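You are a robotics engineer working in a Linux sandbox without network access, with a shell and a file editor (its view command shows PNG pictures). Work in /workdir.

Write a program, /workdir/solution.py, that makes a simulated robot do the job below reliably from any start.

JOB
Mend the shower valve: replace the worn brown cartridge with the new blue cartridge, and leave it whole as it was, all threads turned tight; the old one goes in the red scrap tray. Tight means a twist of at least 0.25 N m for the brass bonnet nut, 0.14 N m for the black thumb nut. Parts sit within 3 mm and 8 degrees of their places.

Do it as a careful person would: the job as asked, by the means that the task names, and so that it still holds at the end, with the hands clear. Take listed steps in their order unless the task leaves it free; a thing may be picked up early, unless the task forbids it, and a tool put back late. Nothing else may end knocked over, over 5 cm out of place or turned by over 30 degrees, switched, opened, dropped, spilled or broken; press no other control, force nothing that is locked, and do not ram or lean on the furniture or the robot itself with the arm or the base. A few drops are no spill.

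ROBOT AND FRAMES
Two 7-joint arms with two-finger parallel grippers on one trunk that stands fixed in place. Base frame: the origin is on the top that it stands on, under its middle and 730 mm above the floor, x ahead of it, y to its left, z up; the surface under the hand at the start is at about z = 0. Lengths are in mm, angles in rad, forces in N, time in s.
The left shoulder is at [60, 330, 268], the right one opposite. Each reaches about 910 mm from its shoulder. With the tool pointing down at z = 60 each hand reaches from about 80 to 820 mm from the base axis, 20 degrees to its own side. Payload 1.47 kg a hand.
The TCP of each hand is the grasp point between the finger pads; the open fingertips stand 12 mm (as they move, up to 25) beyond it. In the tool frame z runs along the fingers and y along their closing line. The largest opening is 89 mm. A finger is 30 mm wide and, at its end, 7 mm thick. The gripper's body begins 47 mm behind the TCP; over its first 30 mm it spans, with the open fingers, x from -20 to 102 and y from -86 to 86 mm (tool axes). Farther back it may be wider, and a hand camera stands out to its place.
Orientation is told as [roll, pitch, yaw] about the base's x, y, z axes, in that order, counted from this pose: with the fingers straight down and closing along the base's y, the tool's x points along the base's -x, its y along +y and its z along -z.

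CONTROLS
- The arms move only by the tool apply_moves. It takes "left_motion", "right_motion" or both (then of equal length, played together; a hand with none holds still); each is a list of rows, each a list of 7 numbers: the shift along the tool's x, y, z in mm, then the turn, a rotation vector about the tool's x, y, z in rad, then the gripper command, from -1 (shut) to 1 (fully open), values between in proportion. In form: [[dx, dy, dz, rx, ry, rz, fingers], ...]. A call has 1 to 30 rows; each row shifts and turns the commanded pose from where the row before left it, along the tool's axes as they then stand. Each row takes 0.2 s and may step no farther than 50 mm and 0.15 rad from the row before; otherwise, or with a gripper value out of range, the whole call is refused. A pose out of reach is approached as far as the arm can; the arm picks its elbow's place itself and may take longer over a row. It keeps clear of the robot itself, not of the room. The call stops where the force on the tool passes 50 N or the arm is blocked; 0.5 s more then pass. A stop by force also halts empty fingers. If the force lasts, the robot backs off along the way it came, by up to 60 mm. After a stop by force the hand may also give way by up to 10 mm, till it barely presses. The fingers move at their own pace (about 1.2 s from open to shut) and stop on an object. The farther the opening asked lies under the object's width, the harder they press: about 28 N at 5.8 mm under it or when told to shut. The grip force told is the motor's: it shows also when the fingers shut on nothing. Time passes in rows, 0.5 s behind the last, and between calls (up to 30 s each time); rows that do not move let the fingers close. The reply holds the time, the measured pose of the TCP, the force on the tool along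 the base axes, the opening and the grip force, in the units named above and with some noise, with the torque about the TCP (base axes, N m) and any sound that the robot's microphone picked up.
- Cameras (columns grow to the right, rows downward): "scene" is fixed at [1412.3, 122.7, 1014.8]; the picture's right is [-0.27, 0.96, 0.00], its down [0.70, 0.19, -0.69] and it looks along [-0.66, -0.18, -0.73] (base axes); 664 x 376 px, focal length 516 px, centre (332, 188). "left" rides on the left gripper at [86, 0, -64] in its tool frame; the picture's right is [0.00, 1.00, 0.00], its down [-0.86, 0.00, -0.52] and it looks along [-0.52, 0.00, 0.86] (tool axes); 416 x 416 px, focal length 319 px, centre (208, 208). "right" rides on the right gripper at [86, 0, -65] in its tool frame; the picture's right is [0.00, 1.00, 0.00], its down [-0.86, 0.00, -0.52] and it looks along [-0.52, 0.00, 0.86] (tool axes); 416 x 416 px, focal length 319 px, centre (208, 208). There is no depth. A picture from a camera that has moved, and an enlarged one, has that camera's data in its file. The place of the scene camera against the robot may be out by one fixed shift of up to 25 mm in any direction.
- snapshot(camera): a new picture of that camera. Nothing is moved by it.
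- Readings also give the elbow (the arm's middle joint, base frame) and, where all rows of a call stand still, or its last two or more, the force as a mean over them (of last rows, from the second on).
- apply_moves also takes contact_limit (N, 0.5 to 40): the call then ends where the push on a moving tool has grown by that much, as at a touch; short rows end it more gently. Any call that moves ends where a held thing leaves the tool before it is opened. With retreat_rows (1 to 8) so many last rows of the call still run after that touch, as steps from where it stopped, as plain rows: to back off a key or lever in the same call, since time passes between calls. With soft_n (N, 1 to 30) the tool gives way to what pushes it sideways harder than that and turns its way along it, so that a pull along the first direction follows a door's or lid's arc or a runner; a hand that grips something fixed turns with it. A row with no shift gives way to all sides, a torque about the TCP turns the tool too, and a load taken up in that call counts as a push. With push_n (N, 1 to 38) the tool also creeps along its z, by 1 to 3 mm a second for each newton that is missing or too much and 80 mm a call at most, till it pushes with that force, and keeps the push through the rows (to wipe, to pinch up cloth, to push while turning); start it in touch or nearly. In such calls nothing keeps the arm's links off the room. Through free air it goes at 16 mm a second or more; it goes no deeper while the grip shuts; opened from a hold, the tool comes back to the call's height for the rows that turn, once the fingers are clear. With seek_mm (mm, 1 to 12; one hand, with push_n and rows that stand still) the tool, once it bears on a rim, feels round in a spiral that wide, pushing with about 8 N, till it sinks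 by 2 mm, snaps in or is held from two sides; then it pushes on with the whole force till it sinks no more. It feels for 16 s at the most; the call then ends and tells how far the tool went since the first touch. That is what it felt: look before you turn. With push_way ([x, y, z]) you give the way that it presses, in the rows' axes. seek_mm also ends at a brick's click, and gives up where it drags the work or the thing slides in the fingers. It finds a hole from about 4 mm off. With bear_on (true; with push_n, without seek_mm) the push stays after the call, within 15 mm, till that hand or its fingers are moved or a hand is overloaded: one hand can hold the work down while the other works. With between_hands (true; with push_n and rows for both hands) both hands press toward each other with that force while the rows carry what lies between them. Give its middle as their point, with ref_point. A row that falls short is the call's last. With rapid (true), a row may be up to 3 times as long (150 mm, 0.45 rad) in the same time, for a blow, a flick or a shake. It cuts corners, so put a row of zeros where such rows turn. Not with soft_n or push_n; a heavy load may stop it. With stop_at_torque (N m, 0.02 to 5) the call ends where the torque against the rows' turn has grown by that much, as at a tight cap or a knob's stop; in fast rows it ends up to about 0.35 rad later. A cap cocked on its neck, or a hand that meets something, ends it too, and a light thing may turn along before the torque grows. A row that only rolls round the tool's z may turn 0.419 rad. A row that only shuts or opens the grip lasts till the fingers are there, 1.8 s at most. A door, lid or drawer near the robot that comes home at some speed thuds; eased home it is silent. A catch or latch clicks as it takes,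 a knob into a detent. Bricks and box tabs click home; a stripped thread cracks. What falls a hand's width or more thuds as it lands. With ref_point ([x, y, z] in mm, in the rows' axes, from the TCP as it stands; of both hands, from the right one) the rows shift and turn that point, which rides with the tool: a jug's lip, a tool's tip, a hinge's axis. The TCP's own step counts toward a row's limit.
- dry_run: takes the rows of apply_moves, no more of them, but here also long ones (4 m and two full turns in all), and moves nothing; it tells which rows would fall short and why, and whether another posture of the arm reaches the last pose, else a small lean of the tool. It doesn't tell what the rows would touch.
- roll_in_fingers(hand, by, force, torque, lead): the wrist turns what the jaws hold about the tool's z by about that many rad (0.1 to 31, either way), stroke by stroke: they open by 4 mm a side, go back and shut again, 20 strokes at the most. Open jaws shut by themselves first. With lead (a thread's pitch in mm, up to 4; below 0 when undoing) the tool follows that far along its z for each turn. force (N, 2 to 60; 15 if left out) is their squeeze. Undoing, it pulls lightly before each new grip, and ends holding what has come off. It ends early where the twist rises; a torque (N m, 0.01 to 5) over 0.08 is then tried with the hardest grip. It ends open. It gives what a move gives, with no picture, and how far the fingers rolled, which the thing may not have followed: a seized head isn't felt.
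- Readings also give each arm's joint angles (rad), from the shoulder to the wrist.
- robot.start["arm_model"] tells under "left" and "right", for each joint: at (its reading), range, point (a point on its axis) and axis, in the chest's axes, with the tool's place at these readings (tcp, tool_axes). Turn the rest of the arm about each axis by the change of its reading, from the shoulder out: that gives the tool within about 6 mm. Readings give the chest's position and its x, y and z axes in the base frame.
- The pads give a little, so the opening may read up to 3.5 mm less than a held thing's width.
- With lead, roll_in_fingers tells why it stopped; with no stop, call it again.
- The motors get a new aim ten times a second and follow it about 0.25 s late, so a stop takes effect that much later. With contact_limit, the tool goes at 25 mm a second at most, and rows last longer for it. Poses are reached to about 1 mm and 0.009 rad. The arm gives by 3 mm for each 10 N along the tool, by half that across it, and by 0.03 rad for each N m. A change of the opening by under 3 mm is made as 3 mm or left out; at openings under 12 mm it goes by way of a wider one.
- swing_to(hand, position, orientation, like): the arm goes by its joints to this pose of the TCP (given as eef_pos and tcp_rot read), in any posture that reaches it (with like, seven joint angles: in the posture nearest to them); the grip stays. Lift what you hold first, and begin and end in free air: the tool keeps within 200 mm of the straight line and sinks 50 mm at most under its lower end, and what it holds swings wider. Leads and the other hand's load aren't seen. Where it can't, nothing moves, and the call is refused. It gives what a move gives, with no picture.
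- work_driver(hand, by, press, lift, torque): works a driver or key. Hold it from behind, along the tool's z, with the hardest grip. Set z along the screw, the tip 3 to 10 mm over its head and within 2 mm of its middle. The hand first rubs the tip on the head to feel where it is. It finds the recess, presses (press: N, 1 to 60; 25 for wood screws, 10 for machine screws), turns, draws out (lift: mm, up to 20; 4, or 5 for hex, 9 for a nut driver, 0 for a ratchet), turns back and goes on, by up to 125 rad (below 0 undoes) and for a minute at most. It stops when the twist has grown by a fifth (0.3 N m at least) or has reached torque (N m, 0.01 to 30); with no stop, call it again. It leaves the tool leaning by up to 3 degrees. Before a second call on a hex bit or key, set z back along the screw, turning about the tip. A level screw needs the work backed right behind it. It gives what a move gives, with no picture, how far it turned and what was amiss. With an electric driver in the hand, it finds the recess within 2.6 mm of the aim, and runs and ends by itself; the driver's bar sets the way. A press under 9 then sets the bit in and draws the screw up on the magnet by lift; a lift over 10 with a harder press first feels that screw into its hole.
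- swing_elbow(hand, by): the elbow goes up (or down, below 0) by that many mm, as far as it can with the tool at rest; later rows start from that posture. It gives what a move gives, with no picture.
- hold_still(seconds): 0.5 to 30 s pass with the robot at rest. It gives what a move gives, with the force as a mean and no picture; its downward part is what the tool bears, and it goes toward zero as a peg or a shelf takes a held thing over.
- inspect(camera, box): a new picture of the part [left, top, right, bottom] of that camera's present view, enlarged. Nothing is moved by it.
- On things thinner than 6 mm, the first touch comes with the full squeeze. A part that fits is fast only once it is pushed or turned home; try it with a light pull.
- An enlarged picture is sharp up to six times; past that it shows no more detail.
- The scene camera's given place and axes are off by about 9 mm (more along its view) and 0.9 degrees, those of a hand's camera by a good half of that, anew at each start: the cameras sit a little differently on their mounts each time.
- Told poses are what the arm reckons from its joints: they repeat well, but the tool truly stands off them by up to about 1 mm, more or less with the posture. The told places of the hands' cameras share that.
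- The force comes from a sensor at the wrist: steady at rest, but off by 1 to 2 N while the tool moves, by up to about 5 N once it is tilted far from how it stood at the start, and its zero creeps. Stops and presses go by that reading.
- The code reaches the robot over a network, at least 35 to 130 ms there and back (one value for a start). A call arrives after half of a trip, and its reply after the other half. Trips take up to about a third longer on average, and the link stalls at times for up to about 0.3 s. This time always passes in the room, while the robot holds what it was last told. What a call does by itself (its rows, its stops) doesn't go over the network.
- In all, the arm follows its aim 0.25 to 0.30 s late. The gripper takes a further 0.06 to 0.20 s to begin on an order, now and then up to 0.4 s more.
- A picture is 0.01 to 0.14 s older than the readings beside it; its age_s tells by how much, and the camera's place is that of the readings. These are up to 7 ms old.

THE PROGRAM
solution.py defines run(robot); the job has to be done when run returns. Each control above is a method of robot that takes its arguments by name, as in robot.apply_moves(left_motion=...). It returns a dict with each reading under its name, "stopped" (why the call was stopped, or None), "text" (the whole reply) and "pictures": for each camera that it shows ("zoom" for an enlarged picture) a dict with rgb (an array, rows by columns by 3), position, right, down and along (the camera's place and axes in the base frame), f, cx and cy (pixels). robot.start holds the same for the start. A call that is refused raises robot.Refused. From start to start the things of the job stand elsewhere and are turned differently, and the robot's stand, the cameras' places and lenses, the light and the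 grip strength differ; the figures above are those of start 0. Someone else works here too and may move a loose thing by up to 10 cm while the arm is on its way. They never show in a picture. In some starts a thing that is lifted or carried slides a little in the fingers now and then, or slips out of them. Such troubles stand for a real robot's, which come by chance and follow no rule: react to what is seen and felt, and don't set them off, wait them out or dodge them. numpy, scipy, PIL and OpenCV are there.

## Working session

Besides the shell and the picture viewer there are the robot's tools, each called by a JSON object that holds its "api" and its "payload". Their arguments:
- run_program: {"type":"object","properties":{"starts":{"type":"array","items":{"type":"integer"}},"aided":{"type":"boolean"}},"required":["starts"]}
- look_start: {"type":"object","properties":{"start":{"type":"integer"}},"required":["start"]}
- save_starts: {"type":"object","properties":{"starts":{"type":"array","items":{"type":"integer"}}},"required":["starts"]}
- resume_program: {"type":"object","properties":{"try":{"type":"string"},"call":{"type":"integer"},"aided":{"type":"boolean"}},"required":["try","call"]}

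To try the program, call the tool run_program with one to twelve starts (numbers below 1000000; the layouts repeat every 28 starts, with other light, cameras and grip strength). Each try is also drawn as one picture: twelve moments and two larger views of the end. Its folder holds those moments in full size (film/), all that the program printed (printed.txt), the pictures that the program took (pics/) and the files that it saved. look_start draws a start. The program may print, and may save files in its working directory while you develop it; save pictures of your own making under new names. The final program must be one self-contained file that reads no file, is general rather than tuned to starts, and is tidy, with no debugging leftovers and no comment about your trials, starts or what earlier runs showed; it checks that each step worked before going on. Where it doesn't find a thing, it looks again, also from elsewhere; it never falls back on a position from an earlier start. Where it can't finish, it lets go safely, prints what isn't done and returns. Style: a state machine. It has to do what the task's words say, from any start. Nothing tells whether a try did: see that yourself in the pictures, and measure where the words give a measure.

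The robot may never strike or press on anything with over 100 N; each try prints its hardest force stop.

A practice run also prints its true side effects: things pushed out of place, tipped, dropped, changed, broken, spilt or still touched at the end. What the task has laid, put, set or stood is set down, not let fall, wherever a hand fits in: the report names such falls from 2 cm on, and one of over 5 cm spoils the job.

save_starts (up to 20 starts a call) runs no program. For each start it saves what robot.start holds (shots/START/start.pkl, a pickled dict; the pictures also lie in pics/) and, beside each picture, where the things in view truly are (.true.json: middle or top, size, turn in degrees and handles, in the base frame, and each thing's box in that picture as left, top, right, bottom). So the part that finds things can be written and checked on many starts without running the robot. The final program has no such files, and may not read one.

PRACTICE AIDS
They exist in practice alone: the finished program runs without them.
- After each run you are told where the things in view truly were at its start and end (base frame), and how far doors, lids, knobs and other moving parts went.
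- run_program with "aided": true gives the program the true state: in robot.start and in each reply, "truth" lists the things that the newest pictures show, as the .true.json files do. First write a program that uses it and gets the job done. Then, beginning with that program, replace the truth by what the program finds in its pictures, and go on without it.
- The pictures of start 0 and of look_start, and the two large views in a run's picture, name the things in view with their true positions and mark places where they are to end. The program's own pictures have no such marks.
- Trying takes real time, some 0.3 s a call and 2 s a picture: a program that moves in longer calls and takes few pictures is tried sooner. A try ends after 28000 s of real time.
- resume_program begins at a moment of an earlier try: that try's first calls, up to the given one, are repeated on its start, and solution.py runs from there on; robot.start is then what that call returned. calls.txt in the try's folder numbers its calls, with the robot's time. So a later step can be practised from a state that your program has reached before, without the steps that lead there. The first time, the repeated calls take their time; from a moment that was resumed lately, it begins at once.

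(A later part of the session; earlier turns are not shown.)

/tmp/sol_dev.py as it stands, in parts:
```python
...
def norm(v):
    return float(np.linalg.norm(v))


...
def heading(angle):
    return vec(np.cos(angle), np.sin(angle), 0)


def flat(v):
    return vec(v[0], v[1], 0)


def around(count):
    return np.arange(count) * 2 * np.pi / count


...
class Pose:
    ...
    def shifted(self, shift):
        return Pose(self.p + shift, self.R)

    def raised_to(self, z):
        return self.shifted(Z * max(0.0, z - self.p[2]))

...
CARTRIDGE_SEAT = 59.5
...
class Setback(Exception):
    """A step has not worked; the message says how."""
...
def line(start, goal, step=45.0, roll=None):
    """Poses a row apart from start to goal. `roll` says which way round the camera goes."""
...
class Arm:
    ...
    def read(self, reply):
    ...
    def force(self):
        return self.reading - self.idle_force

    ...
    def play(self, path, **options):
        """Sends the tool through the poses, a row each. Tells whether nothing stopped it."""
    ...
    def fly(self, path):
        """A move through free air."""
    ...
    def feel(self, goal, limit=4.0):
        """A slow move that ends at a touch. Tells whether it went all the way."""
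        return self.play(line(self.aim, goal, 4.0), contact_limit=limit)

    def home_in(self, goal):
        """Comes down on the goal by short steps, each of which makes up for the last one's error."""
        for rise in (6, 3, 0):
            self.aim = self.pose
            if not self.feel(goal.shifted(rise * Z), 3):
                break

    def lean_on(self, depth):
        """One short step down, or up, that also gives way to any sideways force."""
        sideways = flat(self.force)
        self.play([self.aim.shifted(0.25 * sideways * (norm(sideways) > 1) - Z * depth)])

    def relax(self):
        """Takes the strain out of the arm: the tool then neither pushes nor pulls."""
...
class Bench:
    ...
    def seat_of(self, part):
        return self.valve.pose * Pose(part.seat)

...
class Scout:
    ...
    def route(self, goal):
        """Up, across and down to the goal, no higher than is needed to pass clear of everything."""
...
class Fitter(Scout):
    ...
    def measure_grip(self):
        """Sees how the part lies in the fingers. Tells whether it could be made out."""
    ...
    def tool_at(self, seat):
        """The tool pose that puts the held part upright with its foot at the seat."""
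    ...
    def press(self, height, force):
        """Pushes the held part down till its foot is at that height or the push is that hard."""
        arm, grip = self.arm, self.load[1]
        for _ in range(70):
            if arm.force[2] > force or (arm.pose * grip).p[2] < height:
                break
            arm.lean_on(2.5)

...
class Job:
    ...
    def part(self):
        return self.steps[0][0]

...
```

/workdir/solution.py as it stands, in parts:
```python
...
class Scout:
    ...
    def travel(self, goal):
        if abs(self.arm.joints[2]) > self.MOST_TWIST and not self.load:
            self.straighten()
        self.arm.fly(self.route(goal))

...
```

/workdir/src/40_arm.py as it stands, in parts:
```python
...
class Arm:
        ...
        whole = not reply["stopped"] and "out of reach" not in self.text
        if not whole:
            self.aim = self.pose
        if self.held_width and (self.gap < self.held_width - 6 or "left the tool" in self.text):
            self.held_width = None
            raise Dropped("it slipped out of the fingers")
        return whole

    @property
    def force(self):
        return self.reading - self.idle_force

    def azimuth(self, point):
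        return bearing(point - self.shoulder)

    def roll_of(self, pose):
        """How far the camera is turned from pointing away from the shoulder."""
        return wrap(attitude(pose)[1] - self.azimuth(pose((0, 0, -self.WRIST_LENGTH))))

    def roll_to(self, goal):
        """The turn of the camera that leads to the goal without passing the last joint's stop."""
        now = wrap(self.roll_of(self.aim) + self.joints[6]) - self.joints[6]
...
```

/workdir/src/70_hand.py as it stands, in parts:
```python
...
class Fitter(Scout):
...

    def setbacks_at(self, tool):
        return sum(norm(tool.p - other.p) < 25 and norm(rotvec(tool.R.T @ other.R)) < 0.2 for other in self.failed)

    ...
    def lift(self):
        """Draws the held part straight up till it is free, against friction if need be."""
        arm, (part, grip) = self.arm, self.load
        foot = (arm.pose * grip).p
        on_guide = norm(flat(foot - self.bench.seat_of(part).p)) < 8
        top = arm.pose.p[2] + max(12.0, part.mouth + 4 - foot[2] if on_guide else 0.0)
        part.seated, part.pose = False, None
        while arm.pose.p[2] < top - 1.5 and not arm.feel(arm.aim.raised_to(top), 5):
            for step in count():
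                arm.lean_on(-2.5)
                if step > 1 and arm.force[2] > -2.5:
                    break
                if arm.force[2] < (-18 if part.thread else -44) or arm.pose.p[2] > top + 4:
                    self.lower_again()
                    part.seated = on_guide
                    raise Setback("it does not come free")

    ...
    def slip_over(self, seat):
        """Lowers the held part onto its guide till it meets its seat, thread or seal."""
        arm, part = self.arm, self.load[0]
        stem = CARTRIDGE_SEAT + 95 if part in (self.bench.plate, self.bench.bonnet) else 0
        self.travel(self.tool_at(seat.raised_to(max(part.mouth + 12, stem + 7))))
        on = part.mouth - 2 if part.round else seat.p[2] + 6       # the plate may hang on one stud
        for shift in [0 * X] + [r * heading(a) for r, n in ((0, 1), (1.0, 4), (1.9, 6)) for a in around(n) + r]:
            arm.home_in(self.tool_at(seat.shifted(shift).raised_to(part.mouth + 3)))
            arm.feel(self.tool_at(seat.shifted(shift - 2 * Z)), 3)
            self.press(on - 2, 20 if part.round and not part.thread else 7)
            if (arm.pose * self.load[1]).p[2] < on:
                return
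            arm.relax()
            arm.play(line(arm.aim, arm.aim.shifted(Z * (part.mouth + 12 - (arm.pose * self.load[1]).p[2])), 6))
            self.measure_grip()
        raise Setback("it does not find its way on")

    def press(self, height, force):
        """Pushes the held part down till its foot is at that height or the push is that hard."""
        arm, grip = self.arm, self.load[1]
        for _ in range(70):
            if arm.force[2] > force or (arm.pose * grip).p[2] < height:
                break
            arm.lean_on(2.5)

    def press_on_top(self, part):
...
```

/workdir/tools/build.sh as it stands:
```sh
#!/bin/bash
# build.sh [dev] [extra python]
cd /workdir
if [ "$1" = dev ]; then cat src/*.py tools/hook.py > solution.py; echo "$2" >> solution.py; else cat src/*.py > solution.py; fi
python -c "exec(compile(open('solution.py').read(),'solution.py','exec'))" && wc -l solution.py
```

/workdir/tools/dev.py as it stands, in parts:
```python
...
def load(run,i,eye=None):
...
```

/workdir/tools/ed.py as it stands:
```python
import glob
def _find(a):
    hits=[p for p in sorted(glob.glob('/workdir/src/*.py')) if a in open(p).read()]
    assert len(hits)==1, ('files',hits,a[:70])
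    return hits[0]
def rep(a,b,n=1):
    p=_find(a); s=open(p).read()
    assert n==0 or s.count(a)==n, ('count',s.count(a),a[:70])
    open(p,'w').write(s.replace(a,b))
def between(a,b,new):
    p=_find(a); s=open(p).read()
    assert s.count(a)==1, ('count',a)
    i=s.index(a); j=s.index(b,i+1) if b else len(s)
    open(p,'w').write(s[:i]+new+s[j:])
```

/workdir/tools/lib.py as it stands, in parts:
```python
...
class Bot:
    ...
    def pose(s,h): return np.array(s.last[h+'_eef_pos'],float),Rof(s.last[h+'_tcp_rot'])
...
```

```bash
cd /workdir && cat > /tmp/e.py <<'E'
exec(open('/workdir/tools/ed.py').read())
between('''        arm, part = self.arm, self.load[0]
        stem =''','''    def press(self, height, force):''','''        arm, part = self.arm, self.load[0]
        stem = CARTRIDGE_SEAT + 95 if part in (self.bench.plate, self.bench.bonnet) else 0
        clear = max(part.mouth + 12, stem + 7)
        on = part.mouth - 2 if part.round else seat.p[2] + 6       # the plate may hang on one stud
        for shift in [0 * X] + [r * heading(a) for r, n in ((0, 1), (1.0, 4), (1.9, 6)) for a in around(n) + r]:
            aim = seat.shifted(shift)
            over = self.tool_at(aim.raised_to(clear))
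            arm.fly(self.route(over) if norm(over.p - arm.aim.p) > 10 else line(arm.aim, over))
            arm.home_in(self.tool_at(aim.raised_to(part.mouth + 3)))
            arm.feel(self.tool_at(aim.shifted(-2 * Z)), 3)
            self.press(on - 2, 20 if part.round and not part.thread else 7)
            if self.foot[2] < on:
                return
            arm.relax()
            arm.play(line(arm.aim, arm.aim.shifted(Z * (clear - self.foot[2])), 8))
            self.measure_grip()
        raise Setback("it does not find its way on")

''')
rep('''        arm, grip = self.arm, self.load[1]
        for _ in range(70):
            if arm.force[2] > force or (arm.pose * grip).p[2] < height:
                break
            arm.lean_on(2.5)
''','''        for _ in range(70):
            if self.arm.force[2] > force or self.foot[2] < height:
                break
            self.arm.lean_on(2.5)
''')
rep('''        arm, (part, grip) = self.arm, self.load
        foot = (arm.pose * grip).p
        on_guide = norm(flat(foot - self.bench.seat_of(part).p)) < 8
        top = arm.pose.p[2] + max(12.0, part.mouth + 4 - foot[2] if on_guide else 0.0)
''','''        arm, part = self.arm, self.load[0]
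        on_guide = norm(flat(self.foot - self.bench.seat_of(part).p)) < 8
        top = arm.pose.p[2] + max(12.0, part.mouth + 4 - self.foot[2] if on_guide else 0.0)
''')
rep('''    def setbacks_at(self, tool):''','''    @property
    def foot(self):
        """Where the foot of the held part is."""
        return self.arm.pose(self.load[1].p)

    def setbacks_at(self, tool):''')
E
python /tmp/e.py && tools/build.sh dev "DEV.update(tmax=2600, quiet=True)"
```

```text
2160 solution.py
```

```bash
cd /workdir && cat > /tmp/e.py <<'E'
exec(open('/workdir/tools/ed.py').read())
rep('''        on = part.mouth - 2 if part.round else seat.p[2] + 6       # the plate may hang on one stud
''','''        on = part.mouth - 2 if part.round else seat.p[2] + 6       # the plate may hang on one stud
        self.travel(self.tool_at(seat.raised_to(clear)))
''')
rep('''            over = self.tool_at(aim.raised_to(clear))
            arm.fly(self.route(over) if norm(over.p - arm.aim.p) > 10 else line(arm.aim, over))
''','''            arm.fly(line(arm.aim, self.tool_at(aim.raised_to(clear))))
''')
E
python /tmp/e.py && tools/build.sh dev "DEV.update(tmax=2600, quiet=True)"; python -m pyflakes solution.py 2>&1 | head
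```

```text
2160 solution.py
python3.13: No module named pyflakes
```

{"api": "run_program", "payload": {"starts": [31,32,33,63,66,43,44,45,46,47,48,49]}}

```text
start 31: the program ran to its end; ended at 1514 s after 476 calls; force stops 0; side effects: none; picture: runs/030_start31/film.png
truly, at the start (base frame, mm): new blue cartridge middle [519.0, 232.0, 60.0], turned 153.0 degrees; white shower knob middle [453.0, 35.0, 155.0], turned 45.0 degrees; nickel cover plate middle [453.0, 35.0, 127.0], turned 45.0 degrees; black thumb nut middle [410.0, -7.0, 128.0], turned 45.0 degrees; black thumb nut middle [495.0, 78.0, 128.0], turned 45.0 degrees; red scrap tray top [623.0, 272.0, 16.0], turned -58.0 degrees; leaflet middle [227.0, 259.0, 133.0], turned 50.0 degrees; red scrap tray middle [623.0, 272.0, 27.0], turned -58.0 degrees; shower valve middle [453.0, 35.0, 74.0], turned 45.0 degrees
truly, at the end (base frame, mm): new blue cartridge middle [453.0, 36.0, 107.0], turned 92.0 degrees; white shower knob middle [453.0, 36.0, 155.0], turned 76.0 degrees; nickel cover plate middle [453.0, 36.0, 127.0], turned 45.0 degrees; black thumb nut middle [411.0, -7.0, 128.0], turned -56.0 degrees; black thumb nut middle [496.0, 78.0, 128.0], turned -157.0 degrees; worn brown cartridge middle [615.0, 269.0, 30.0], turned -168.0 degrees; red scrap tray top [623.0, 272.0, 16.0], turned -58.0 degrees; shower valve middle [453.0, 36.0, 74.0], turned 45.0 degrees; shower valve board middle [488.0, 0.0, 12.0], turned 45.0 degrees; leaflet middle [227.0, 259.0, 133.0], turned 50.0 degrees; red scrap tray middle [623.0, 272.0, 27.0], turned -58.0 degrees
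66)
    fit (v58) (P[453.31  35.58 138.49] tilt0.0@0 yaw44.9 0.71)
== finish [] call 475 t1512 wall3779
    #476 t1514 apply4 [469.0, 16.0, 329.5] [-0.005, 0.002, 2.351] F [-0.3, 0.4, 0.2] gap 0.0 J 0.6 0.2 0.2 1.5 -0.0 1.4 1.5 E -7/277
                                                                                                    
                                                                                                    
                                                                                                    
                                                                                                    
                                                                                                    
                                                                                                    
                                                                                                    
                                                                                                    
                                                                                                    
                                                                                                    
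                                                                                                    
                                                                                                    
                                                                                                    
                                                                                                    
                                                                                                    
                                                                                                    
                                                                                                    
                                                                                                    
                                                                                                    
                                                                                                    
                                                                                                    
                                                                                                    

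END calls 476 t 1514.2 wall 3783 cpu 49

start 32: the program ran to its end; ended at 567 s after 151 calls; force stops 0; side effects: valve plate is still touched; picture: runs/030_start32/film.png
truly, at the start (base frame, mm): new blue cartridge middle [462.0, 204.0, 60.0], turned -68.0 degrees; white shower knob middle [382.0, 35.0, 155.0], turned 45.0 degrees; nickel cover plate middle [382.0, 35.0, 127.0], turned 45.0 degrees; black thumb nut middle [340.0, -7.0, 128.0], turned 45.0 degrees; black thumb nut middle [424.0, 78.0, 128.0], turned 45.0 degrees; red scrap tray top [672.0, 170.0, 16.0], turned 45.0 degrees; leaflet middle [245.0, 177.0, 162.0], turned 73.0 degrees; shower valve middle [382.0, 35.0, 74.0], turned 45.0 degrees; red scrap tray middle [672.0, 170.0, 27.0], turned 45.0 degrees; shower valve board middle [417.0, 0.0, 12.0], turned 45.0 degrees
truly, at the end (base frame, mm): new blue cartridge middle [462.0, 204.0, 60.0], turned -68.0 degrees; white shower knob middle [538.0, 0.0, 29.0], turned 75.0 degrees; brass bonnet nut middle [382.0, 34.0, 101.0], turned 45.0 degrees; nickel cover plate middle [382.0, 35.0, 263.0], turned 45.0 degrees; black thumb nut middle [310.0, -142.0, 19.0], turned -38.0 degrees; black thumb nut middle [480.0, -85.0, 19.0], turned -56.0 degrees; worn brown cartridge middle [382.0, 34.0, 107.0], turned 45.0 degrees; red scrap tray top [672.0, 170.0, 16.0], turned 45.0 degrees; leaflet middle [244.0, 177.0, 162.0], turned 73.0 degrees; shower valve middle [382.0, 34.0, 74.0], turned 45.0 degrees; shower valve board middle [417.0, 0.0, 12.0], turned 45.0 degrees; red scrap tray middle [672.0, 170.0, 27.0], turned 45.0 degrees
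 brass bonnet nut
Not done: scrap, worn cartridge
Not done: fit on, new cartridge
Not done: fit on, brass bonnet nut
Not done: fit on, cover plate
Not done: fit on, black thumb nut
Not done: fit on, black thumb nut
Not done: fit on, knob
                                                                                                    
                                                                                                    
                                                                                                    
                                                                                                    
                                                                                                    
                                                                                                    
                                                                                                    
                                                                                                    
                                                                                                    
                                                                                                    
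                                                                                                    
                                                                                                    
                                                                                                    
                                                                                                    
                                                                                                    
                                                                                                    
                                                                                                    
                                                                                                    
                                                                                                    
                                                                                                    
                                                                                                    
                                                                                                    

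END calls 151 t 566.9 wall 1525 cpu 23

start 33: the program ran to its end; ended at 1461 s after 474 calls; force stops 0; side effects: none; picture: runs/030_start33/film.png
truly, at the start (base frame, mm): new blue cartridge middle [592.0, 84.0, 60.0], turned -175.0 degrees; white shower knob middle [523.0, -106.0, 155.0], turned 45.0 degrees; nickel cover plate middle [523.0, -106.0, 127.0], turned 45.0 degrees; black thumb nut middle [481.0, -148.0, 128.0], turned 45.0 degrees; black thumb nut middle [566.0, -64.0, 128.0], turned 45.0 degrees; red scrap tray top [709.0, 27.0, 16.0], turned -21.0 degrees; leaflet middle [337.0, 84.0, 133.0], turned 46.0 degrees; shower valve middle [523.0, -106.0, 74.0], turned 45.0 degrees; shower valve board middle [559.0, -141.0, 12.0], turned 45.0 degrees
truly, at the end (base frame, mm): new blue cartridge middle [523.0, -107.0, 107.0], turned -176.0 degrees; white shower knob middle [523.0, -107.0, 155.0], turned 77.0 degrees; nickel cover plate middle [523.0, -107.0, 127.0], turned 45.0 degrees; black thumb nut middle [481.0, -149.0, 128.0], turned -23.0 degrees; black thumb nut middle [565.0, -64.0, 128.0], turned 21.0 degrees; worn brown cartridge middle [719.0, 19.0, 30.0], turned 86.0 degrees; red scrap tray top [709.0, 27.0, 16.0], turned -21.0 degrees; shower valve middle [523.0, -107.0, 74.0], turned 45.0 degrees; shower valve board middle [559.0, -141.0, 12.0], turned 45.0 degrees; red scrap tray middle [709.0, 27.0, 27.0], turned -21.0 degrees; leaflet middle [337.0, 84.0, 133.0], turned 46.0 degrees
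   fit (v58) (P[ 523.01 -106.96  138.74] tilt0.0@0 yaw45.1 0.80)
== finish [] call 473 t1459 wall3723
    #474 t1461 apply4 [548.6, -127.5, 329.5] [0.001, 0.002, 2.354] F [1.5, -0.2, -0.2] gap 0.0 J 0.3 0.2 0.1 1.5 -0.0 1.4 1.2 E -4/279
                                                                                                    
                                                                                                    
                                                                                                    
                                                                                                    
                                                                                                    
                                                                                                    
                                                                                                    
                                                                                                    
                                                                                                    
                                                                                                    
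                                                                                                    
                                                                                                    
                                                                                                    
                                                                                                    
                                                                                                    
                                                                                                    
                                                                                                    
                                                                                                    
                                                                                                    
                                                                                                    
                                                                                                    
                                                                                                    

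END calls 474 t 1461.2 wall 3726 cpu 40

start 63: the program ran to its end; ended at 1415 s after 437 calls; force stops 0; side effects: none; picture: runs/030_start63/film.png
truly, at the start (base frame, mm): new blue cartridge middle [593.0, 118.0, 60.0], turned 57.0 degrees; white shower knob middle [523.0, -106.0, 155.0], turned 45.0 degrees; nickel cover plate middle [523.0, -106.0, 127.0], turned 45.0 degrees; black thumb nut middle [481.0, -148.0, 128.0], turned 45.0 degrees; black thumb nut middle [566.0, -64.0, 128.0], turned 45.0 degrees; red scrap tray top [813.0, 28.0, 16.0], turned 45.0 degrees; leaflet middle [340.0, 77.0, 133.0], turned 45.0 degrees; shower valve middle [523.0, -106.0, 74.0], turned 45.0 degrees; shower valve board middle [559.0, -141.0, 12.0], turned 45.0 degrees
truly, at the end (base frame, mm): new blue cartridge middle [524.0, -105.0, 107.0], turned 57.0 degrees; white shower knob middle [524.0, -105.0, 155.0], turned 76.0 degrees; nickel cover plate middle [524.0, -105.0, 127.0], turned 45.0 degrees; black thumb nut middle [481.0, -148.0, 128.0], turned -17.0 degrees; black thumb nut middle [566.0, -63.0, 128.0], turned -36.0 degrees; worn brown cartridge middle [810.0, 31.0, 30.0], turned 165.0 degrees; red scrap tray top [813.0, 28.0, 16.0], turned 45.0 degrees; shower valve middle [524.0, -105.0, 74.0], turned 45.0 degrees; shower valve board middle [559.0, -141.0, 12.0], turned 45.0 degrees; leaflet middle [340.0, 77.0, 133.0], turned 45.0 degrees; red scrap tray middle [813.0, 28.0, 27.0], turned 45.0 degrees
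    fit (v49) (P[ 523.87 -105.74  138.69] tilt0.0@0 yaw44.9 0.78)
== finish [] call 436 t1413 wall3572
    #437 t1415 apply4 [548.8, -129.3, 329.8] [0.005, 0.0, 2.351] F [-0.4, -0.1, -0.2] gap 0.0 J 0.3 0.2 0.1 1.5 -0.0 1.4 1.2 E -3/279
                                                                                                    
                                                                                                    
                                                                                                    
                                                                                                    
                                                                                                    
                                                                                                    
                                                                                                    
                                                                                                    
                                                                                                    
                                                                                                    
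                                                                                                    
                                                                                                    
                                                                                                    
                                                                                                    
                                                                                                    
                                                                                                    
                                                                                                    
                                                                                                    
                                                                                                    
                                                                                                    
                                                                                                    
                                                                                                    

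END calls 437 t 1415.3 wall 3575 cpu 26

start 66: the program ran to its end; ended at 1507 s after 476 calls; force stops 0; side effects: none; picture: runs/030_start66/film.png
truly, at the start (base frame, mm): new blue cartridge middle [622.0, 161.0, 33.0], turned -130.0 degrees; white shower knob middle [594.0, -106.0, 155.0], turned 45.0 degrees; brass bonnet nut middle [594.0, -106.0, 101.0], turned 45.0 degrees; nickel cover plate middle [594.0, -106.0, 127.0], turned 45.0 degrees; black thumb nut middle [552.0, -148.0, 128.0], turned 45.0 degrees; black thumb nut middle [636.0, -64.0, 128.0], turned 45.0 degrees; red scrap tray top [884.0, 28.0, 16.0], turned 45.0 degrees; leaflet middle [394.0, 90.0, 133.0], turned 46.0 degrees; shower valve middle [594.0, -106.0, 74.0], turned 45.0 degrees; shower valve board middle [629.0, -141.0, 12.0], turned 45.0 degrees
truly, at the end (base frame, mm): new blue cartridge middle [595.0, -106.0, 107.0], turned -161.0 degrees; white shower knob middle [595.0, -106.0, 155.0], turned 75.0 degrees; brass bonnet nut middle [595.0, -106.0, 101.0], turned -50.0 degrees; nickel cover plate middle [595.0, -106.0, 127.0], turned 45.0 degrees; black thumb nut middle [552.0, -149.0, 128.0], turned -17.0 degrees; black thumb nut middle [637.0, -64.0, 128.0], turned -38.0 degrees; worn brown cartridge middle [881.0, 26.0, 30.0], turned 93.0 degrees; red scrap tray top [884.0, 28.0, 16.0], turned 45.0 degrees; shower valve middle [595.0, -106.0, 74.0], turned 45.0 degrees; shower valve board middle [629.0, -141.0, 12.0], turned 45.0 degrees; leaflet middle [394.0, 90.0, 133.0], turned 46.0 degrees; light bulb middle [-14.0, 622.0, 202.0], turned 135.0 degrees; red scrap tray middle [884.0, 28.0, 27.0], turned 45.0 degrees
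)
    fit (v56) (P[ 595.   -105.5   138.46] tilt0.0@0 yaw44.8 0.72)
== finish [] call 475 t1505 wall3777
    #476 t1507 apply4 [614.1, -123.0, 330.7] [0.0, 0.002, 2.353] F [0.2, -0.2, -0.8] gap 0.0 J 0.4 0.4 -0.0 1.2 0.0 1.5 1.1 E 1/244
                                                                                                    
                                                                                                    
                                                                                                    
                                                                                                    
                                                                                                    
                                                                                                    
                                                                                                    
                                                                                                    
                                                                                                    
                                                                                                    
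                                                                                                    
                                                                                                    
                                                                                                    
                                                                                                    
                                                                                                    
                                                                                                    
                                                                                                    
                                                                                                    
                                                                                                    
                                                                                                    
                                                                                                    
                                                                                                    

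END calls 476 t 1507.3 wall 3780 cpu 39

start 43: the program ran to its end; ended at 1420 s after 444 calls; force stops 0; side effects: none; picture: runs/030_start43/film.png
truly, at the start (base frame, mm): new blue cartridge middle [561.0, 97.0, 60.0], turned -95.0 degrees; white shower knob middle [523.0, -106.0, 155.0], turned 45.0 degrees; nickel cover plate middle [523.0, -106.0, 127.0], turned 45.0 degrees; black thumb nut middle [481.0, -148.0, 128.0], turned 45.0 degrees; black thumb nut middle [566.0, -64.0, 128.0], turned 45.0 degrees; red scrap tray top [813.0, 28.0, 16.0], turned 45.0 degrees; leaflet middle [340.0, 77.0, 133.0], turned 45.0 degrees; shower valve middle [523.0, -106.0, 74.0], turned 45.0 degrees; shower valve board middle [559.0, -141.0, 12.0], turned 45.0 degrees
truly, at the end (base frame, mm): new blue cartridge middle [524.0, -106.0, 107.0], turned -95.0 degrees; white shower knob middle [524.0, -106.0, 155.0], turned 75.0 degrees; nickel cover plate middle [524.0, -106.0, 127.0], turned 45.0 degrees; black thumb nut middle [481.0, -149.0, 128.0], turned -24.0 degrees; black thumb nut middle [566.0, -63.0, 128.0], turned -35.0 degrees; worn brown cartridge middle [818.0, 27.0, 30.0], turned 166.0 degrees; red scrap tray top [813.0, 28.0, 16.0], turned 45.0 degrees; shower valve middle [524.0, -106.0, 74.0], turned 45.0 degrees; shower valve board middle [559.0, -141.0, 12.0], turned 45.0 degrees; leaflet middle [340.0, 77.0, 133.0], turned 45.0 degrees; red scrap tray middle [813.0, 28.0, 27.0], turned 45.0 degrees
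66)
    fit (v49) (P[ 523.34 -106.24  138.58] tilt0.0@0 yaw45.2 0.75)
== finish [] call 443 t1418 wall3639
    #444 t1420 apply3 [547.3, -129.9, 329.7] [0.0, 0.0, 2.363] F [-0.3, 0.1, 0.6] gap 0.0 J 0.3 0.2 0.1 1.5 -0.0 1.4 1.2 E -3/280
                                                                                                    
                                                                                                    
                                                                                                    
                                                                                                    
                                                                                                    
                                                                                                    
                                                                                                    
                                                                                                    
                                                                                                    
                                                                                                    
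                                                                                                    
                                                                                                    
                                                                                                    
                                                                                                    
                                                                                                    
                                                                                                    
                                                                                                    
                                                                                                    
                                                                                                    
                                                                                                    
                                                                                                    
                                                                                                    

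END calls 444 t 1420.1 wall 3642 cpu 27

start 44: the program ran to its end; ended at 1414 s after 426 calls; force stops 0; side effects: none; picture: runs/030_start44/film.png
truly, at the start (base frame, mm): new blue cartridge middle [500.0, 101.0, 60.0], turned 81.0 degrees; white shower knob middle [488.0, -71.0, 155.0], turned 45.0 degrees; nickel cover plate middle [488.0, -71.0, 127.0], turned 45.0 degrees; black thumb nut middle [445.0, -113.0, 128.0], turned 45.0 degrees; black thumb nut middle [530.0, -28.0, 128.0], turned 45.0 degrees; red scrap tray top [778.0, 64.0, 16.0], turned 45.0 degrees; leaflet middle [309.0, 119.0, 133.0], turned 45.0 degrees; shower valve middle [488.0, -71.0, 74.0], turned 45.0 degrees; shower valve board middle [523.0, -106.0, 12.0], turned 45.0 degrees
truly, at the end (base frame, mm): new blue cartridge middle [488.0, -71.0, 107.0], turned 82.0 degrees; white shower knob middle [488.0, -71.0, 155.0], turned 75.0 degrees; nickel cover plate middle [488.0, -71.0, 127.0], turned 45.0 degrees; black thumb nut middle [446.0, -113.0, 128.0], turned -24.0 degrees; black thumb nut middle [531.0, -28.0, 128.0], turned -52.0 degrees; worn brown cartridge middle [773.0, 74.0, 30.0], turned 167.0 degrees; red scrap tray top [778.0, 64.0, 16.0], turned 45.0 degrees; shower valve middle [488.0, -71.0, 74.0], turned 45.0 degrees; shower valve board middle [523.0, -106.0, 12.0], turned 45.0 degrees; leaflet middle [309.0, 119.0, 133.0], turned 45.0 degrees; red scrap tray middle [778.0, 64.0, 27.0], turned 45.0 degrees
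)
    fit (v49) (P[488.25 -70.57 138.8 ] tilt0.0@0 yaw44.9 0.88)
== finish [] call 425 t1412 wall3564
    #426 t1414 apply4 [514.3, -95.7, 328.9] [-0.002, -0.002, 2.356] F [0.1, 1.7, -0.3] gap 0.0 J 0.3 0.1 0.2 1.6 -0.0 1.4 1.3 E -4/285
                                                                                                    
                                                                                                    
                                                                                                    
                                                                                                    
                                                                                                    
                                                                                                    
                                                                                                    
                                                                                                    
                                                                                                    
                                                                                                    
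                                                                                                    
                                                                                                    
                                                                                                    
                                                                                                    
                                                                                                    
                                                                                                    
                                                                                                    
                                                                                                    
                                                                                                    
                                                                                                    
                                                                                                    
                                                                                                    

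END calls 426 t 1414.3 wall 3567 cpu 27

start 45: the program ran to its end; ended at 1433 s after 434 calls; force stops 0; side effects: none; picture: runs/030_start45/film.png
truly, at the start (base frame, mm): new blue cartridge middle [571.0, 33.0, 60.0], turned -11.0 degrees; white shower knob middle [594.0, -106.0, 155.0], turned 45.0 degrees; nickel cover plate middle [594.0, -106.0, 127.0], turned 45.0 degrees; black thumb nut middle [552.0, -148.0, 128.0], turned 45.0 degrees; black thumb nut middle [636.0, -64.0, 128.0], turned 45.0 degrees; red scrap tray top [884.0, 28.0, 16.0], turned 45.0 degrees; leaflet middle [388.0, 94.0, 133.0], turned 43.0 degrees; shower valve middle [594.0, -106.0, 74.0], turned 45.0 degrees; shower valve board middle [629.0, -141.0, 12.0], turned 45.0 degrees
truly, at the end (base frame, mm): new blue cartridge middle [595.0, -106.0, 107.0], turned -40.0 degrees; white shower knob middle [595.0, -106.0, 155.0], turned 75.0 degrees; nickel cover plate middle [595.0, -106.0, 127.0], turned 45.0 degrees; black thumb nut middle [552.0, -148.0, 128.0], turned -24.0 degrees; black thumb nut middle [637.0, -63.0, 128.0], turned 21.0 degrees; worn brown cartridge middle [896.0, 9.0, 30.0], turned 153.0 degrees; red scrap tray top [884.0, 28.0, 16.0], turned 45.0 degrees; shower valve middle [595.0, -106.0, 74.0], turned 45.0 degrees; shower valve board middle [629.0, -141.0, 12.0], turned 45.0 degrees; leaflet middle [388.0, 94.0, 133.0], turned 43.0 degrees; light bulb middle [-14.0, 622.0, 202.0], turned 135.0 degrees; red scrap tray middle [884.0, 28.0, 27.0], turned 45.0 degrees
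   fit (v49) (P[ 595.2  -105.43  139.09] tilt0.0@0 yaw45.2 0.63)
== finish [] call 433 t1431 wall3654
    #434 t1433 apply4 [616.1, -126.6, 329.6] [-0.002, -0.002, 2.358] F [0.2, -0.7, 0.3] gap 0.0 J 0.4 0.4 -0.0 1.2 0.0 1.5 1.1 E 1/244
                                                                                                    
                                                                                                    
                                                                                                    
                                                                                                    
                                                                                                    
                                                                                                    
                                                                                                    
                                                                                                    
                                                                                                    
                                                                                                    
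                                                                                                    
                                                                                                    
                                                                                                    
                                                                                                    
                                                                                                    
                                                                                                    
                                                                                                    
                                                                                                    
                                                                                                    
                                                                                                    
                                                                                                    
                                                                                                    

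END calls 434 t 1432.7 wall 3656 cpu 27

start 46: the program ran to its end; ended at 1463 s after 450 calls; force stops 0; side effects: none; picture: runs/030_start46/film.png
truly, at the start (base frame, mm): new blue cartridge middle [615.0, 116.0, 60.0], turned 51.0 degrees; white shower knob middle [523.0, -106.0, 155.0], turned 45.0 degrees; nickel cover plate middle [523.0, -106.0, 127.0], turned 45.0 degrees; black thumb nut middle [481.0, -148.0, 128.0], turned 45.0 degrees; black thumb nut middle [566.0, -64.0, 128.0], turned 45.0 degrees; red scrap tray top [813.0, 28.0, 16.0], turned 45.0 degrees; leaflet middle [348.0, 71.0, 133.0], turned 44.0 degrees; shower valve middle [523.0, -106.0, 74.0], turned 45.0 degrees; shower valve board middle [559.0, -141.0, 12.0], turned 45.0 degrees
truly, at the end (base frame, mm): new blue cartridge middle [524.0, -106.0, 107.0], turned 52.0 degrees; white shower knob middle [524.0, -106.0, 156.0], turned 76.0 degrees; nickel cover plate middle [524.0, -106.0, 127.0], turned 45.0 degrees; black thumb nut middle [482.0, -149.0, 128.0], turned -24.0 degrees; black thumb nut middle [567.0, -64.0, 128.0], turned 21.0 degrees; worn brown cartridge middle [827.0, 30.0, 30.0], turned 164.0 degrees; red scrap tray top [813.0, 28.0, 16.0], turned 45.0 degrees; shower valve middle [524.0, -106.0, 74.0], turned 45.0 degrees; shower valve board middle [559.0, -141.0, 12.0], turned 45.0 degrees; leaflet middle [348.0, 71.0, 133.0], turned 44.0 degrees; red scrap tray middle [813.0, 28.0, 27.0], turned 45.0 degrees
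)
    fit (v50) (P[ 524.96 -105.39  139.22] tilt0.0@0 yaw45.0 0.73)
== finish [] call 449 t1461 wall3663
    #450 t1463 apply4 [542.0, -124.7, 329.3] [0.0, 0.001, 2.355] F [0.1, -0.6, 0.3] gap 0.0 J 0.3 0.2 0.1 1.6 -0.0 1.4 1.2 E -3/281
                                                                                                    
                                                                                                    
                                                                                                    
                                                                                                    
                                                                                                    
                                                                                                    
                                                                                                    
                                                                                                    
                                                                                                    
                                                                                                    
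                                                                                                    
                                                                                                    
                                                                                                    
                                                                                                    
                                                                                                    
                                                                                                    
                                                                                                    
                                                                                                    
                                                                                                    
                                                                                                    
                                                                                                    
                                                                                                    

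END calls 450 t 1462.9 wall 3667 cpu 31

start 47: the program ran to its end; ended at 1450 s after 452 calls; force stops 0; side effects: none; picture: runs/030_start47/film.png
truly, at the start (base frame, mm): new blue cartridge middle [369.0, 164.0, 60.0], turned 53.0 degrees; white shower knob middle [382.0, 35.0, 155.0], turned 45.0 degrees; nickel cover plate middle [382.0, 35.0, 127.0], turned 45.0 degrees; black thumb nut middle [339.0, -7.0, 128.0], turned 45.0 degrees; black thumb nut middle [424.0, 78.0, 128.0], turned 45.0 degrees; red scrap tray top [561.0, 151.0, 16.0], turned -31.0 degrees; leaflet middle [194.0, 221.0, 133.0], turned 46.0 degrees; shower valve middle [382.0, 35.0, 74.0], turned 45.0 degrees; red scrap tray middle [561.0, 151.0, 27.0], turned -31.0 degrees; shower valve board middle [417.0, 0.0, 12.0], turned 45.0 degrees
truly, at the end (base frame, mm): new blue cartridge middle [382.0, 36.0, 107.0], turned 24.0 degrees; white shower knob middle [382.0, 36.0, 155.0], turned 76.0 degrees; nickel cover plate middle [382.0, 36.0, 127.0], turned 45.0 degrees; black thumb nut middle [340.0, -7.0, 128.0], turned -37.0 degrees; black thumb nut middle [425.0, 78.0, 128.0], turned -41.0 degrees; worn brown cartridge middle [544.0, 145.0, 30.0], turned -144.0 degrees; red scrap tray top [561.0, 151.0, 16.0], turned -32.0 degrees; shower valve middle [382.0, 36.0, 74.0], turned 45.0 degrees; shower valve board middle [417.0, 0.0, 12.0], turned 45.0 degrees; red scrap tray middle [561.0, 151.0, 27.0], turned -32.0 degrees; leaflet middle [194.0, 221.0, 133.0], turned 46.0 degrees
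.73)
    fit (v50) (P[382.14  36.54 138.83] tilt0.0@0 yaw44.8 0.77)
== finish [] call 451 t1448 wall3635
    #452 t1450 apply4 [404.8, 11.0, 329.8] [0.002, 0.002, 2.354] F [-0.5, 0.2, 1.3] gap 0.0 J 0.6 0.0 0.2 1.7 -0.0 1.4 1.6 E -1/292
                                                                                                    
                                                                                                    
                                                                                                    
                                                                                                    
                                                                                                    
                                                                                                    
                                                                                                    
                                                                                                    
                                                                                                    
                                                                                                    
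                                                                                                    
                                                                                                    
                                                                                                    
                                                                                                    
                                                                                                    
                                                                                                    
                                                                                                    
                                                                                                    
                                                                                                    
                                                                                                    
                                                                                                    
                                                                                                    

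END calls 452 t 1449.9 wall 3638 cpu 27

start 48: the program ran to its end; ended at 1523 s after 472 calls; force stops 0; side effects: none; picture: runs/030_start48/film.png
truly, at the start (base frame, mm): new blue cartridge middle [660.0, 82.0, 60.0], turned -136.0 degrees; white shower knob middle [594.0, -106.0, 155.0], turned 45.0 degrees; brass bonnet nut middle [594.0, -106.0, 101.0], turned 45.0 degrees; nickel cover plate middle [594.0, -106.0, 127.0], turned 45.0 degrees; black thumb nut middle [552.0, -148.0, 128.0], turned 45.0 degrees; black thumb nut middle [636.0, -64.0, 128.0], turned 45.0 degrees; red scrap tray top [884.0, 28.0, 16.0], turned 45.0 degrees; leaflet middle [378.0, 105.0, 133.0], turned 43.0 degrees; shower valve middle [594.0, -106.0, 74.0], turned 45.0 degrees; shower valve board middle [629.0, -141.0, 12.0], turned 45.0 degrees
truly, at the end (base frame, mm): new blue cartridge middle [594.0, -106.0, 107.0], turned -142.0 degrees; white shower knob middle [594.0, -105.0, 156.0], turned 80.0 degrees; brass bonnet nut middle [594.0, -106.0, 101.0], turned -21.0 degrees; nickel cover plate middle [594.0, -106.0, 127.0], turned 45.0 degrees; black thumb nut middle [552.0, -148.0, 128.0], turned -33.0 degrees; black thumb nut middle [637.0, -63.0, 128.0], turned -23.0 degrees; worn brown cartridge middle [860.0, 10.0, 30.0], turned 82.0 degrees; red scrap tray top [884.0, 28.0, 16.0], turned 45.0 degrees; shower valve middle [594.0, -106.0, 74.0], turned 45.0 degrees; shower valve board middle [629.0, -141.0, 12.0], turned 45.0 degrees; radio tuning knob middle [56.0, 760.0, 206.0], turned to 0.0 degrees (shut 0.0, open 270.0); light bulb middle [-14.0, 622.0, 202.0], turned 135.0 degrees; leaflet middle [378.0, 105.0, 133.0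], turned 43.0 degrees; red scrap tray middle [884.0, 28.0, 27.0], turned 45.0 degrees; radio volume knob middle [28.0, 797.0, 206.0], turned to 0.0 degrees (shut 0.0, open 270.0)
truly, parts that move: radio tuning knob turns from 0 (shut) to 270 (open) degrees: 0 at the start, 0 to 0 on the way, 0 at the end; radio volume knob turns from 0 (shut) to 270 (open) degrees: 0 at the start, 0 to 0 on the way, 0 at the end
  fit (v57) (P[ 593.58 -105.47  138.91] tilt0.0@0 yaw44.9 0.70)
== finish [] call 471 t1520 wall3810
    #472 t1522 apply4 [614.4, -129.2, 329.4] [-0.007, -0.002, 2.358] F [-0.1, 0.1, -0.3] gap 0.0 J 0.4 0.4 -0.0 1.2 0.0 1.5 1.1 E 1/247
                                                                                                    
                                                                                                    
                                                                                                    
                                                                                                    
                                                                                                    
                                                                                                    
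                                                                                                    
                                                                                                    
                                                                                                    
                                                                                                    
                                                                                                    
                                                                                                    
                                                                                                    
                                                                                                    
                                                                                                    
                                                                                                    
                                                                                                    
                                                                                                    
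                                                                                                    
                                                                                                    
                                                                                                    
                                                                                                    

END calls 472 t 1522.5 wall 3813 cpu 47

start 49: the program ran to its end; ended at 1435 s after 431 calls; force stops 0; side effects: none; picture: runs/030_start49/film.png
truly, at the start (base frame, mm): new blue cartridge middle [455.0, 49.0, 60.0], turned -126.0 degrees; white shower knob middle [488.0, -71.0, 155.0], turned 45.0 degrees; nickel cover plate middle [488.0, -71.0, 127.0], turned 45.0 degrees; black thumb nut middle [445.0, -113.0, 128.0], turned 45.0 degrees; black thumb nut middle [530.0, -28.0, 128.0], turned 45.0 degrees; red scrap tray top [778.0, 64.0, 16.0], turned 45.0 degrees; leaflet middle [305.0, 112.0, 133.0], turned 45.0 degrees; shower valve middle [488.0, -71.0, 74.0], turned 45.0 degrees; shower valve board middle [523.0, -106.0, 12.0], turned 45.0 degrees
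truly, at the end (base frame, mm): new blue cartridge middle [488.0, -70.0, 107.0], turned -96.0 degrees; white shower knob middle [488.0, -70.0, 155.0], turned 75.0 degrees; nickel cover plate middle [488.0, -70.0, 127.0], turned 45.0 degrees; black thumb nut middle [446.0, -113.0, 128.0], turned -23.0 degrees; black thumb nut middle [531.0, -28.0, 128.0], turned -51.0 degrees; worn brown cartridge middle [784.0, 62.0, 30.0], turned 165.0 degrees; red scrap tray top [778.0, 64.0, 16.0], turned 45.0 degrees; shower valve middle [488.0, -70.0, 74.0], turned 45.0 degrees; shower valve board middle [523.0, -106.0, 12.0], turned 45.0 degrees; leaflet middle [305.0, 112.0, 133.0], turned 45.0 degrees; red scrap tray middle [778.0, 64.0, 27.0], turned 45.0 degrees
0.62)
    fit (v49) (P[488.68 -70.57 139.04] tilt0.0@0 yaw45.0 0.76)
== finish [] call 430 t1432 wall3597
    #431 t1434 apply4 [510.7, -90.4, 329.2] [0.0, 0.002, 2.36] F [-0.7, -0.3, 1.6] gap 0.0 J 0.3 0.1 0.2 1.6 -0.0 1.4 1.3 E -4/286
                                                                                                    
                                                                                                    
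                                                                                                    
                                                                                                    
                                                                                                    
                                                                                                    
                                                                                                    
                                                                                                    
                                                                                                    
                                                                                                    
                                                                                                    
                                                                                                    
                                                                                                    
                                                                                                    
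                                                                                                    
                                                                                                    
                                                                                                    
                                                                                                    
                                                                                                    
                                                                                                    
                                                                                                    
                                                                                                    

END calls 431 t 1434.5 wall 3599 cpu 30
```

```bash
cd /workdir; grep -hE '^(survey|take_off|pick_up|turn_upright|put_aside|park|scrap|check_tray|fit_on|check_seat|back_off|give_up),' runs/030_start*/printed.txt | sort | uniq -c; grep -cE '^(survey|take_off|pick_up|turn_upright|put_aside|park|scrap|check_tray|fit_on|check_seat|back_off|give_up),' runs/030_start*/printed.txt; sed -n 1,32p runs/030_start32/printed.txt | grep -v "^    #" | cut -c1-200; grep -n "place_for" runs/030_start32/printed.txt | cut -c1-200 | head; sed -n '/== take_off \[cover/,$p' runs/030_start32/printed.txt | head -30 | cut -c1-200
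```

```text
      1 fit_on, black thumb nut: it slipped out of the fingers
      1 give_up, cover plate: there is no room to set it down
      2 park, black thumb nut: it slipped out of the fingers
      6 park, cover plate: there is no room to set it down
      1 pick_up, brass bonnet nut: the fingers shut to 0 mm, not on it
      1 pick_up, cover plate: the fingers shut to 0 mm, not on it
      4 put_aside, cover plate: there is no room to set it down
runs/030_start31/printed.txt:1
runs/030_start32/printed.txt:11
runs/030_start33/printed.txt:1
runs/030_start43/printed.txt:0
runs/030_start44/printed.txt:0
runs/030_start45/printed.txt:0
runs/030_start46/printed.txt:0
runs/030_start47/printed.txt:1
runs/030_start48/printed.txt:1
runs/030_start49/printed.txt:0
runs/030_start63/printed.txt:0
runs/030_start66/printed.txt:1
start None {}
== survey [knob] call 5 t12 wall14
    fit (v0) (P[376.36  34.97   0.  ] tilt0.0@0 yaw-134.5 0.63)
  spot_valve v0 -> P[376.36  34.97   0.  ] tilt0.0@0 yaw-134.5 cpu0.2
    mount P[382.03  34.61   0.  ] tilt0.0@0 yaw-135.1 [ 77.84   1.49 -62.87] 0.75
    mount P[381.9   34.71   0.  ] tilt0.0@0 yaw-135.0 [ 77.95   1.84 -63.28] 0.73
    fit (v1 v2 v3 v4) (P[407.49   7.08   0.  ] tilt0.0@0 yaw-135.0 0.20)
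    fit (v1 v2 v3 v4) (P[380.4  34.4   0. ] tilt0.0@0 yaw45.0 0.41)
    fit (v0 v1 v2 v3) (P[351.73 134.12  49.85] tilt51.9@-13 yaw72.9 0.76)
    tray share 0.81
  fit_tray [658.98 162.72  30.  ] -> True cpu0.3
  places [462. 206.  59.] [382.  35. 127.] 2 cpu1.0
  examine new cartridge [462.02 206.05  59.4 ] 34.56 -> P[462.27 203.42  12.31] tilt0.0@113 yaw50.5 cpu3.5
45:  place_for knob P[-0.6  -0.07 29.2 ] tilt179.7@135 yaw-89.8 44 -> P[536.7   -0.99  41.2 ] tilt179.7@-150 yaw-15.0 cpu0.4
79:  place_for black thumb nut P[ 0.  0. 31.] tilt180.0@-90 yaw0.0 23 -> P[ 309.81 -142.42   43.  ] tilt180.0@0 yaw-15.0 cpu0.3
116:  place_for black thumb nut P[ 0.  0. 31.] tilt180.0@-90 yaw0.0 25 -> P[479.48 -85.74  43.  ] tilt180.0@0 yaw-15.0 cpu0.3
138:  place_for cover plate P[ 0.02 -0.03 30.  ] tilt179.7@117 yaw-89.8 40 -> None cpu0.0
147:  place_for cover plate P[ 0.12 -0.22 33.58] tilt179.5@154 yaw-89.8 40 -> None cpu0.0
155:  place_for cover plate P[ 0.11 -0.24 33.62] tilt179.5@153 yaw-89.7 40 -> None cpu0.0
164:  place_for cover plate P[ 0.15 -0.24 33.62] tilt179.4@155 yaw-89.7 40 -> None cpu0.0
172:  place_for cover plate P[ 0.15 -0.24 33.61] tilt179.4@155 yaw-89.8 40 -> None cpu0.0
181:  place_for cover plate P[ 0.15 -0.24 33.62] tilt179.4@150 yaw-89.7 40 -> None cpu0.0
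189:  place_for cover plate P[ 0.11 -0.26 33.65] tilt179.5@137 yaw-89.7 40 -> None cpu0.0
== take_off [cover plate] call 114 t537 wall1452
    #115 t539 apply7 [406.8, 8.4, 246.3] [-0.004, 0.0, 2.358] F [-0.5, -0.1, -0.4] gap 40.0 J 0.4 0.0 0.4 1.9 -0.0 1.2 1.6 E -4/291
    #116 t540 apply1 [407.4, 10.1, 245.2] [0.0, -0.004, 2.359] F [-0.5, 0.0, -0.2] gap 40.0 J 0.4 0.0 0.4 1.9 -0.0 1.2 1.6 E -5/290
    fit (v14) (P[381.6   34.66   0.  ] tilt0.0@0 yaw45.0 0.68)
  first_hold cover plate -> Hold([381.6   34.66 148.  ] lean[0. 0. 0.] side-45 w40 o55 c0.34) cpu0.0
    #119 t541 apply1 [407.5, 10.0, 245.3] [0.0, -0.002, 2.359] F [-0.4, 0.0, -0.2] gap 54.7 J 0.4 0.0 0.4 1.9 -0.0 1.2 1.6 E -5/290
    #120 t543 apply4 [381.9, 35.4, 167.6] [0.004, -0.002, 2.36] F [-0.4, -0.1, 0.1] gap 54.7 J 0.5 0.1 0.4 2.1 -0.1 1.0 1.7 E -14/284
    #121 t544 apply5c [381.5, 34.6, 147.9] [0.004, -0.002, 2.36] F [-0.6, -0.2, 0.1] gap 54.7 J 0.5 0.2 0.4 2.1 -0.1 0.9 1.7 E -17/281
    #122 t546 apply1 [381.7, 34.7, 148.0] [0.004, -0.002, 2.36] F [-0.4, -0.2, 0.2] gap 40.0 J 0.5 0.2 0.4 2.1 -0.1 0.9 1.7 E -17/281
    #123 t547 apply6c [381.7, 34.7, 148.0] [0.002, -0.002, 2.36] F [-1.1, -1.0, 1.6] gap 40.0 J 0.5 0.2 0.4 2.1 -0.1 0.9 1.7 E -17/281 r2: TOUCH
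      lean 148.0:-3 148.0:-10 148.0:-14 148.1:-18 148.1:-20
    #129 t552 apply1 [382.4, 35.0, 156.6] [0.011, -0.002, 2.358] F [-7.9, -8.7, -4.0] gap 40.0 J 0.5 0.2 0.4 2.1 -0.1 0.9 1.7 E -16/282 heard: pop
      lean 166.9:-2 169.2:-2
== park [cover plate] call 131 t553 wall1494
== put_aside [cover plate] call 131 t553 wall1494
  place_for cover plate P[ 0.02 -0.03 30.  ] tilt179.7@117 yaw-89.8 40 -> None cpu0.0
park, cover plate: there is no room to set it down
== back_off [cover plate] call 131 t553 wall1494
    #132 t555 apply3c [381.7, 34.1, 179.8] [0.004, -0.002, 2.36] F [-0.6, 0.0, -2.1] gap 40.0 J 0.5 0.1 0.4 2.1 -0.1 1.0 1.7 E -12/286
== park [cover plate] call 132 t555 wall1496
== put_aside [cover plate] call 132 t555 wall1496
    fit (v15) (P[381.7   33.96 146.3 ] tilt0.4@136 yaw44.9 0.79)
    fit (v15) (P[381.8   34.12 146.22] tilt0.3@133 yaw45.0 0.81)
  grip [ 0.12 -0.22 33.58] tilt [-0.45  0.22] spin -89.8 True
  place_for cover plate P[ 0.12 -0.22 33.58] tilt179.5@154 yaw-89.8 40 -> None cpu0.0
park, cover plate: there is no room to set it down
== back_off [cover plate] call 133 t555 wall1497
    #134 t556 apply3c [381.5, 34.2, 192.0] [0.004, -0.002, 2.36] F [-0.3, -0.1, -2.1] gap 40.0 J 0.5 0.1 0.4 2.0 -0.0 1.0 1.7 E -10/287
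== put_aside [cover plate] call 134 t556 wall1500
    fit (v16) (P[381.59  34.23 158.39] tilt0.3@133 yaw45.0 0.79)
```

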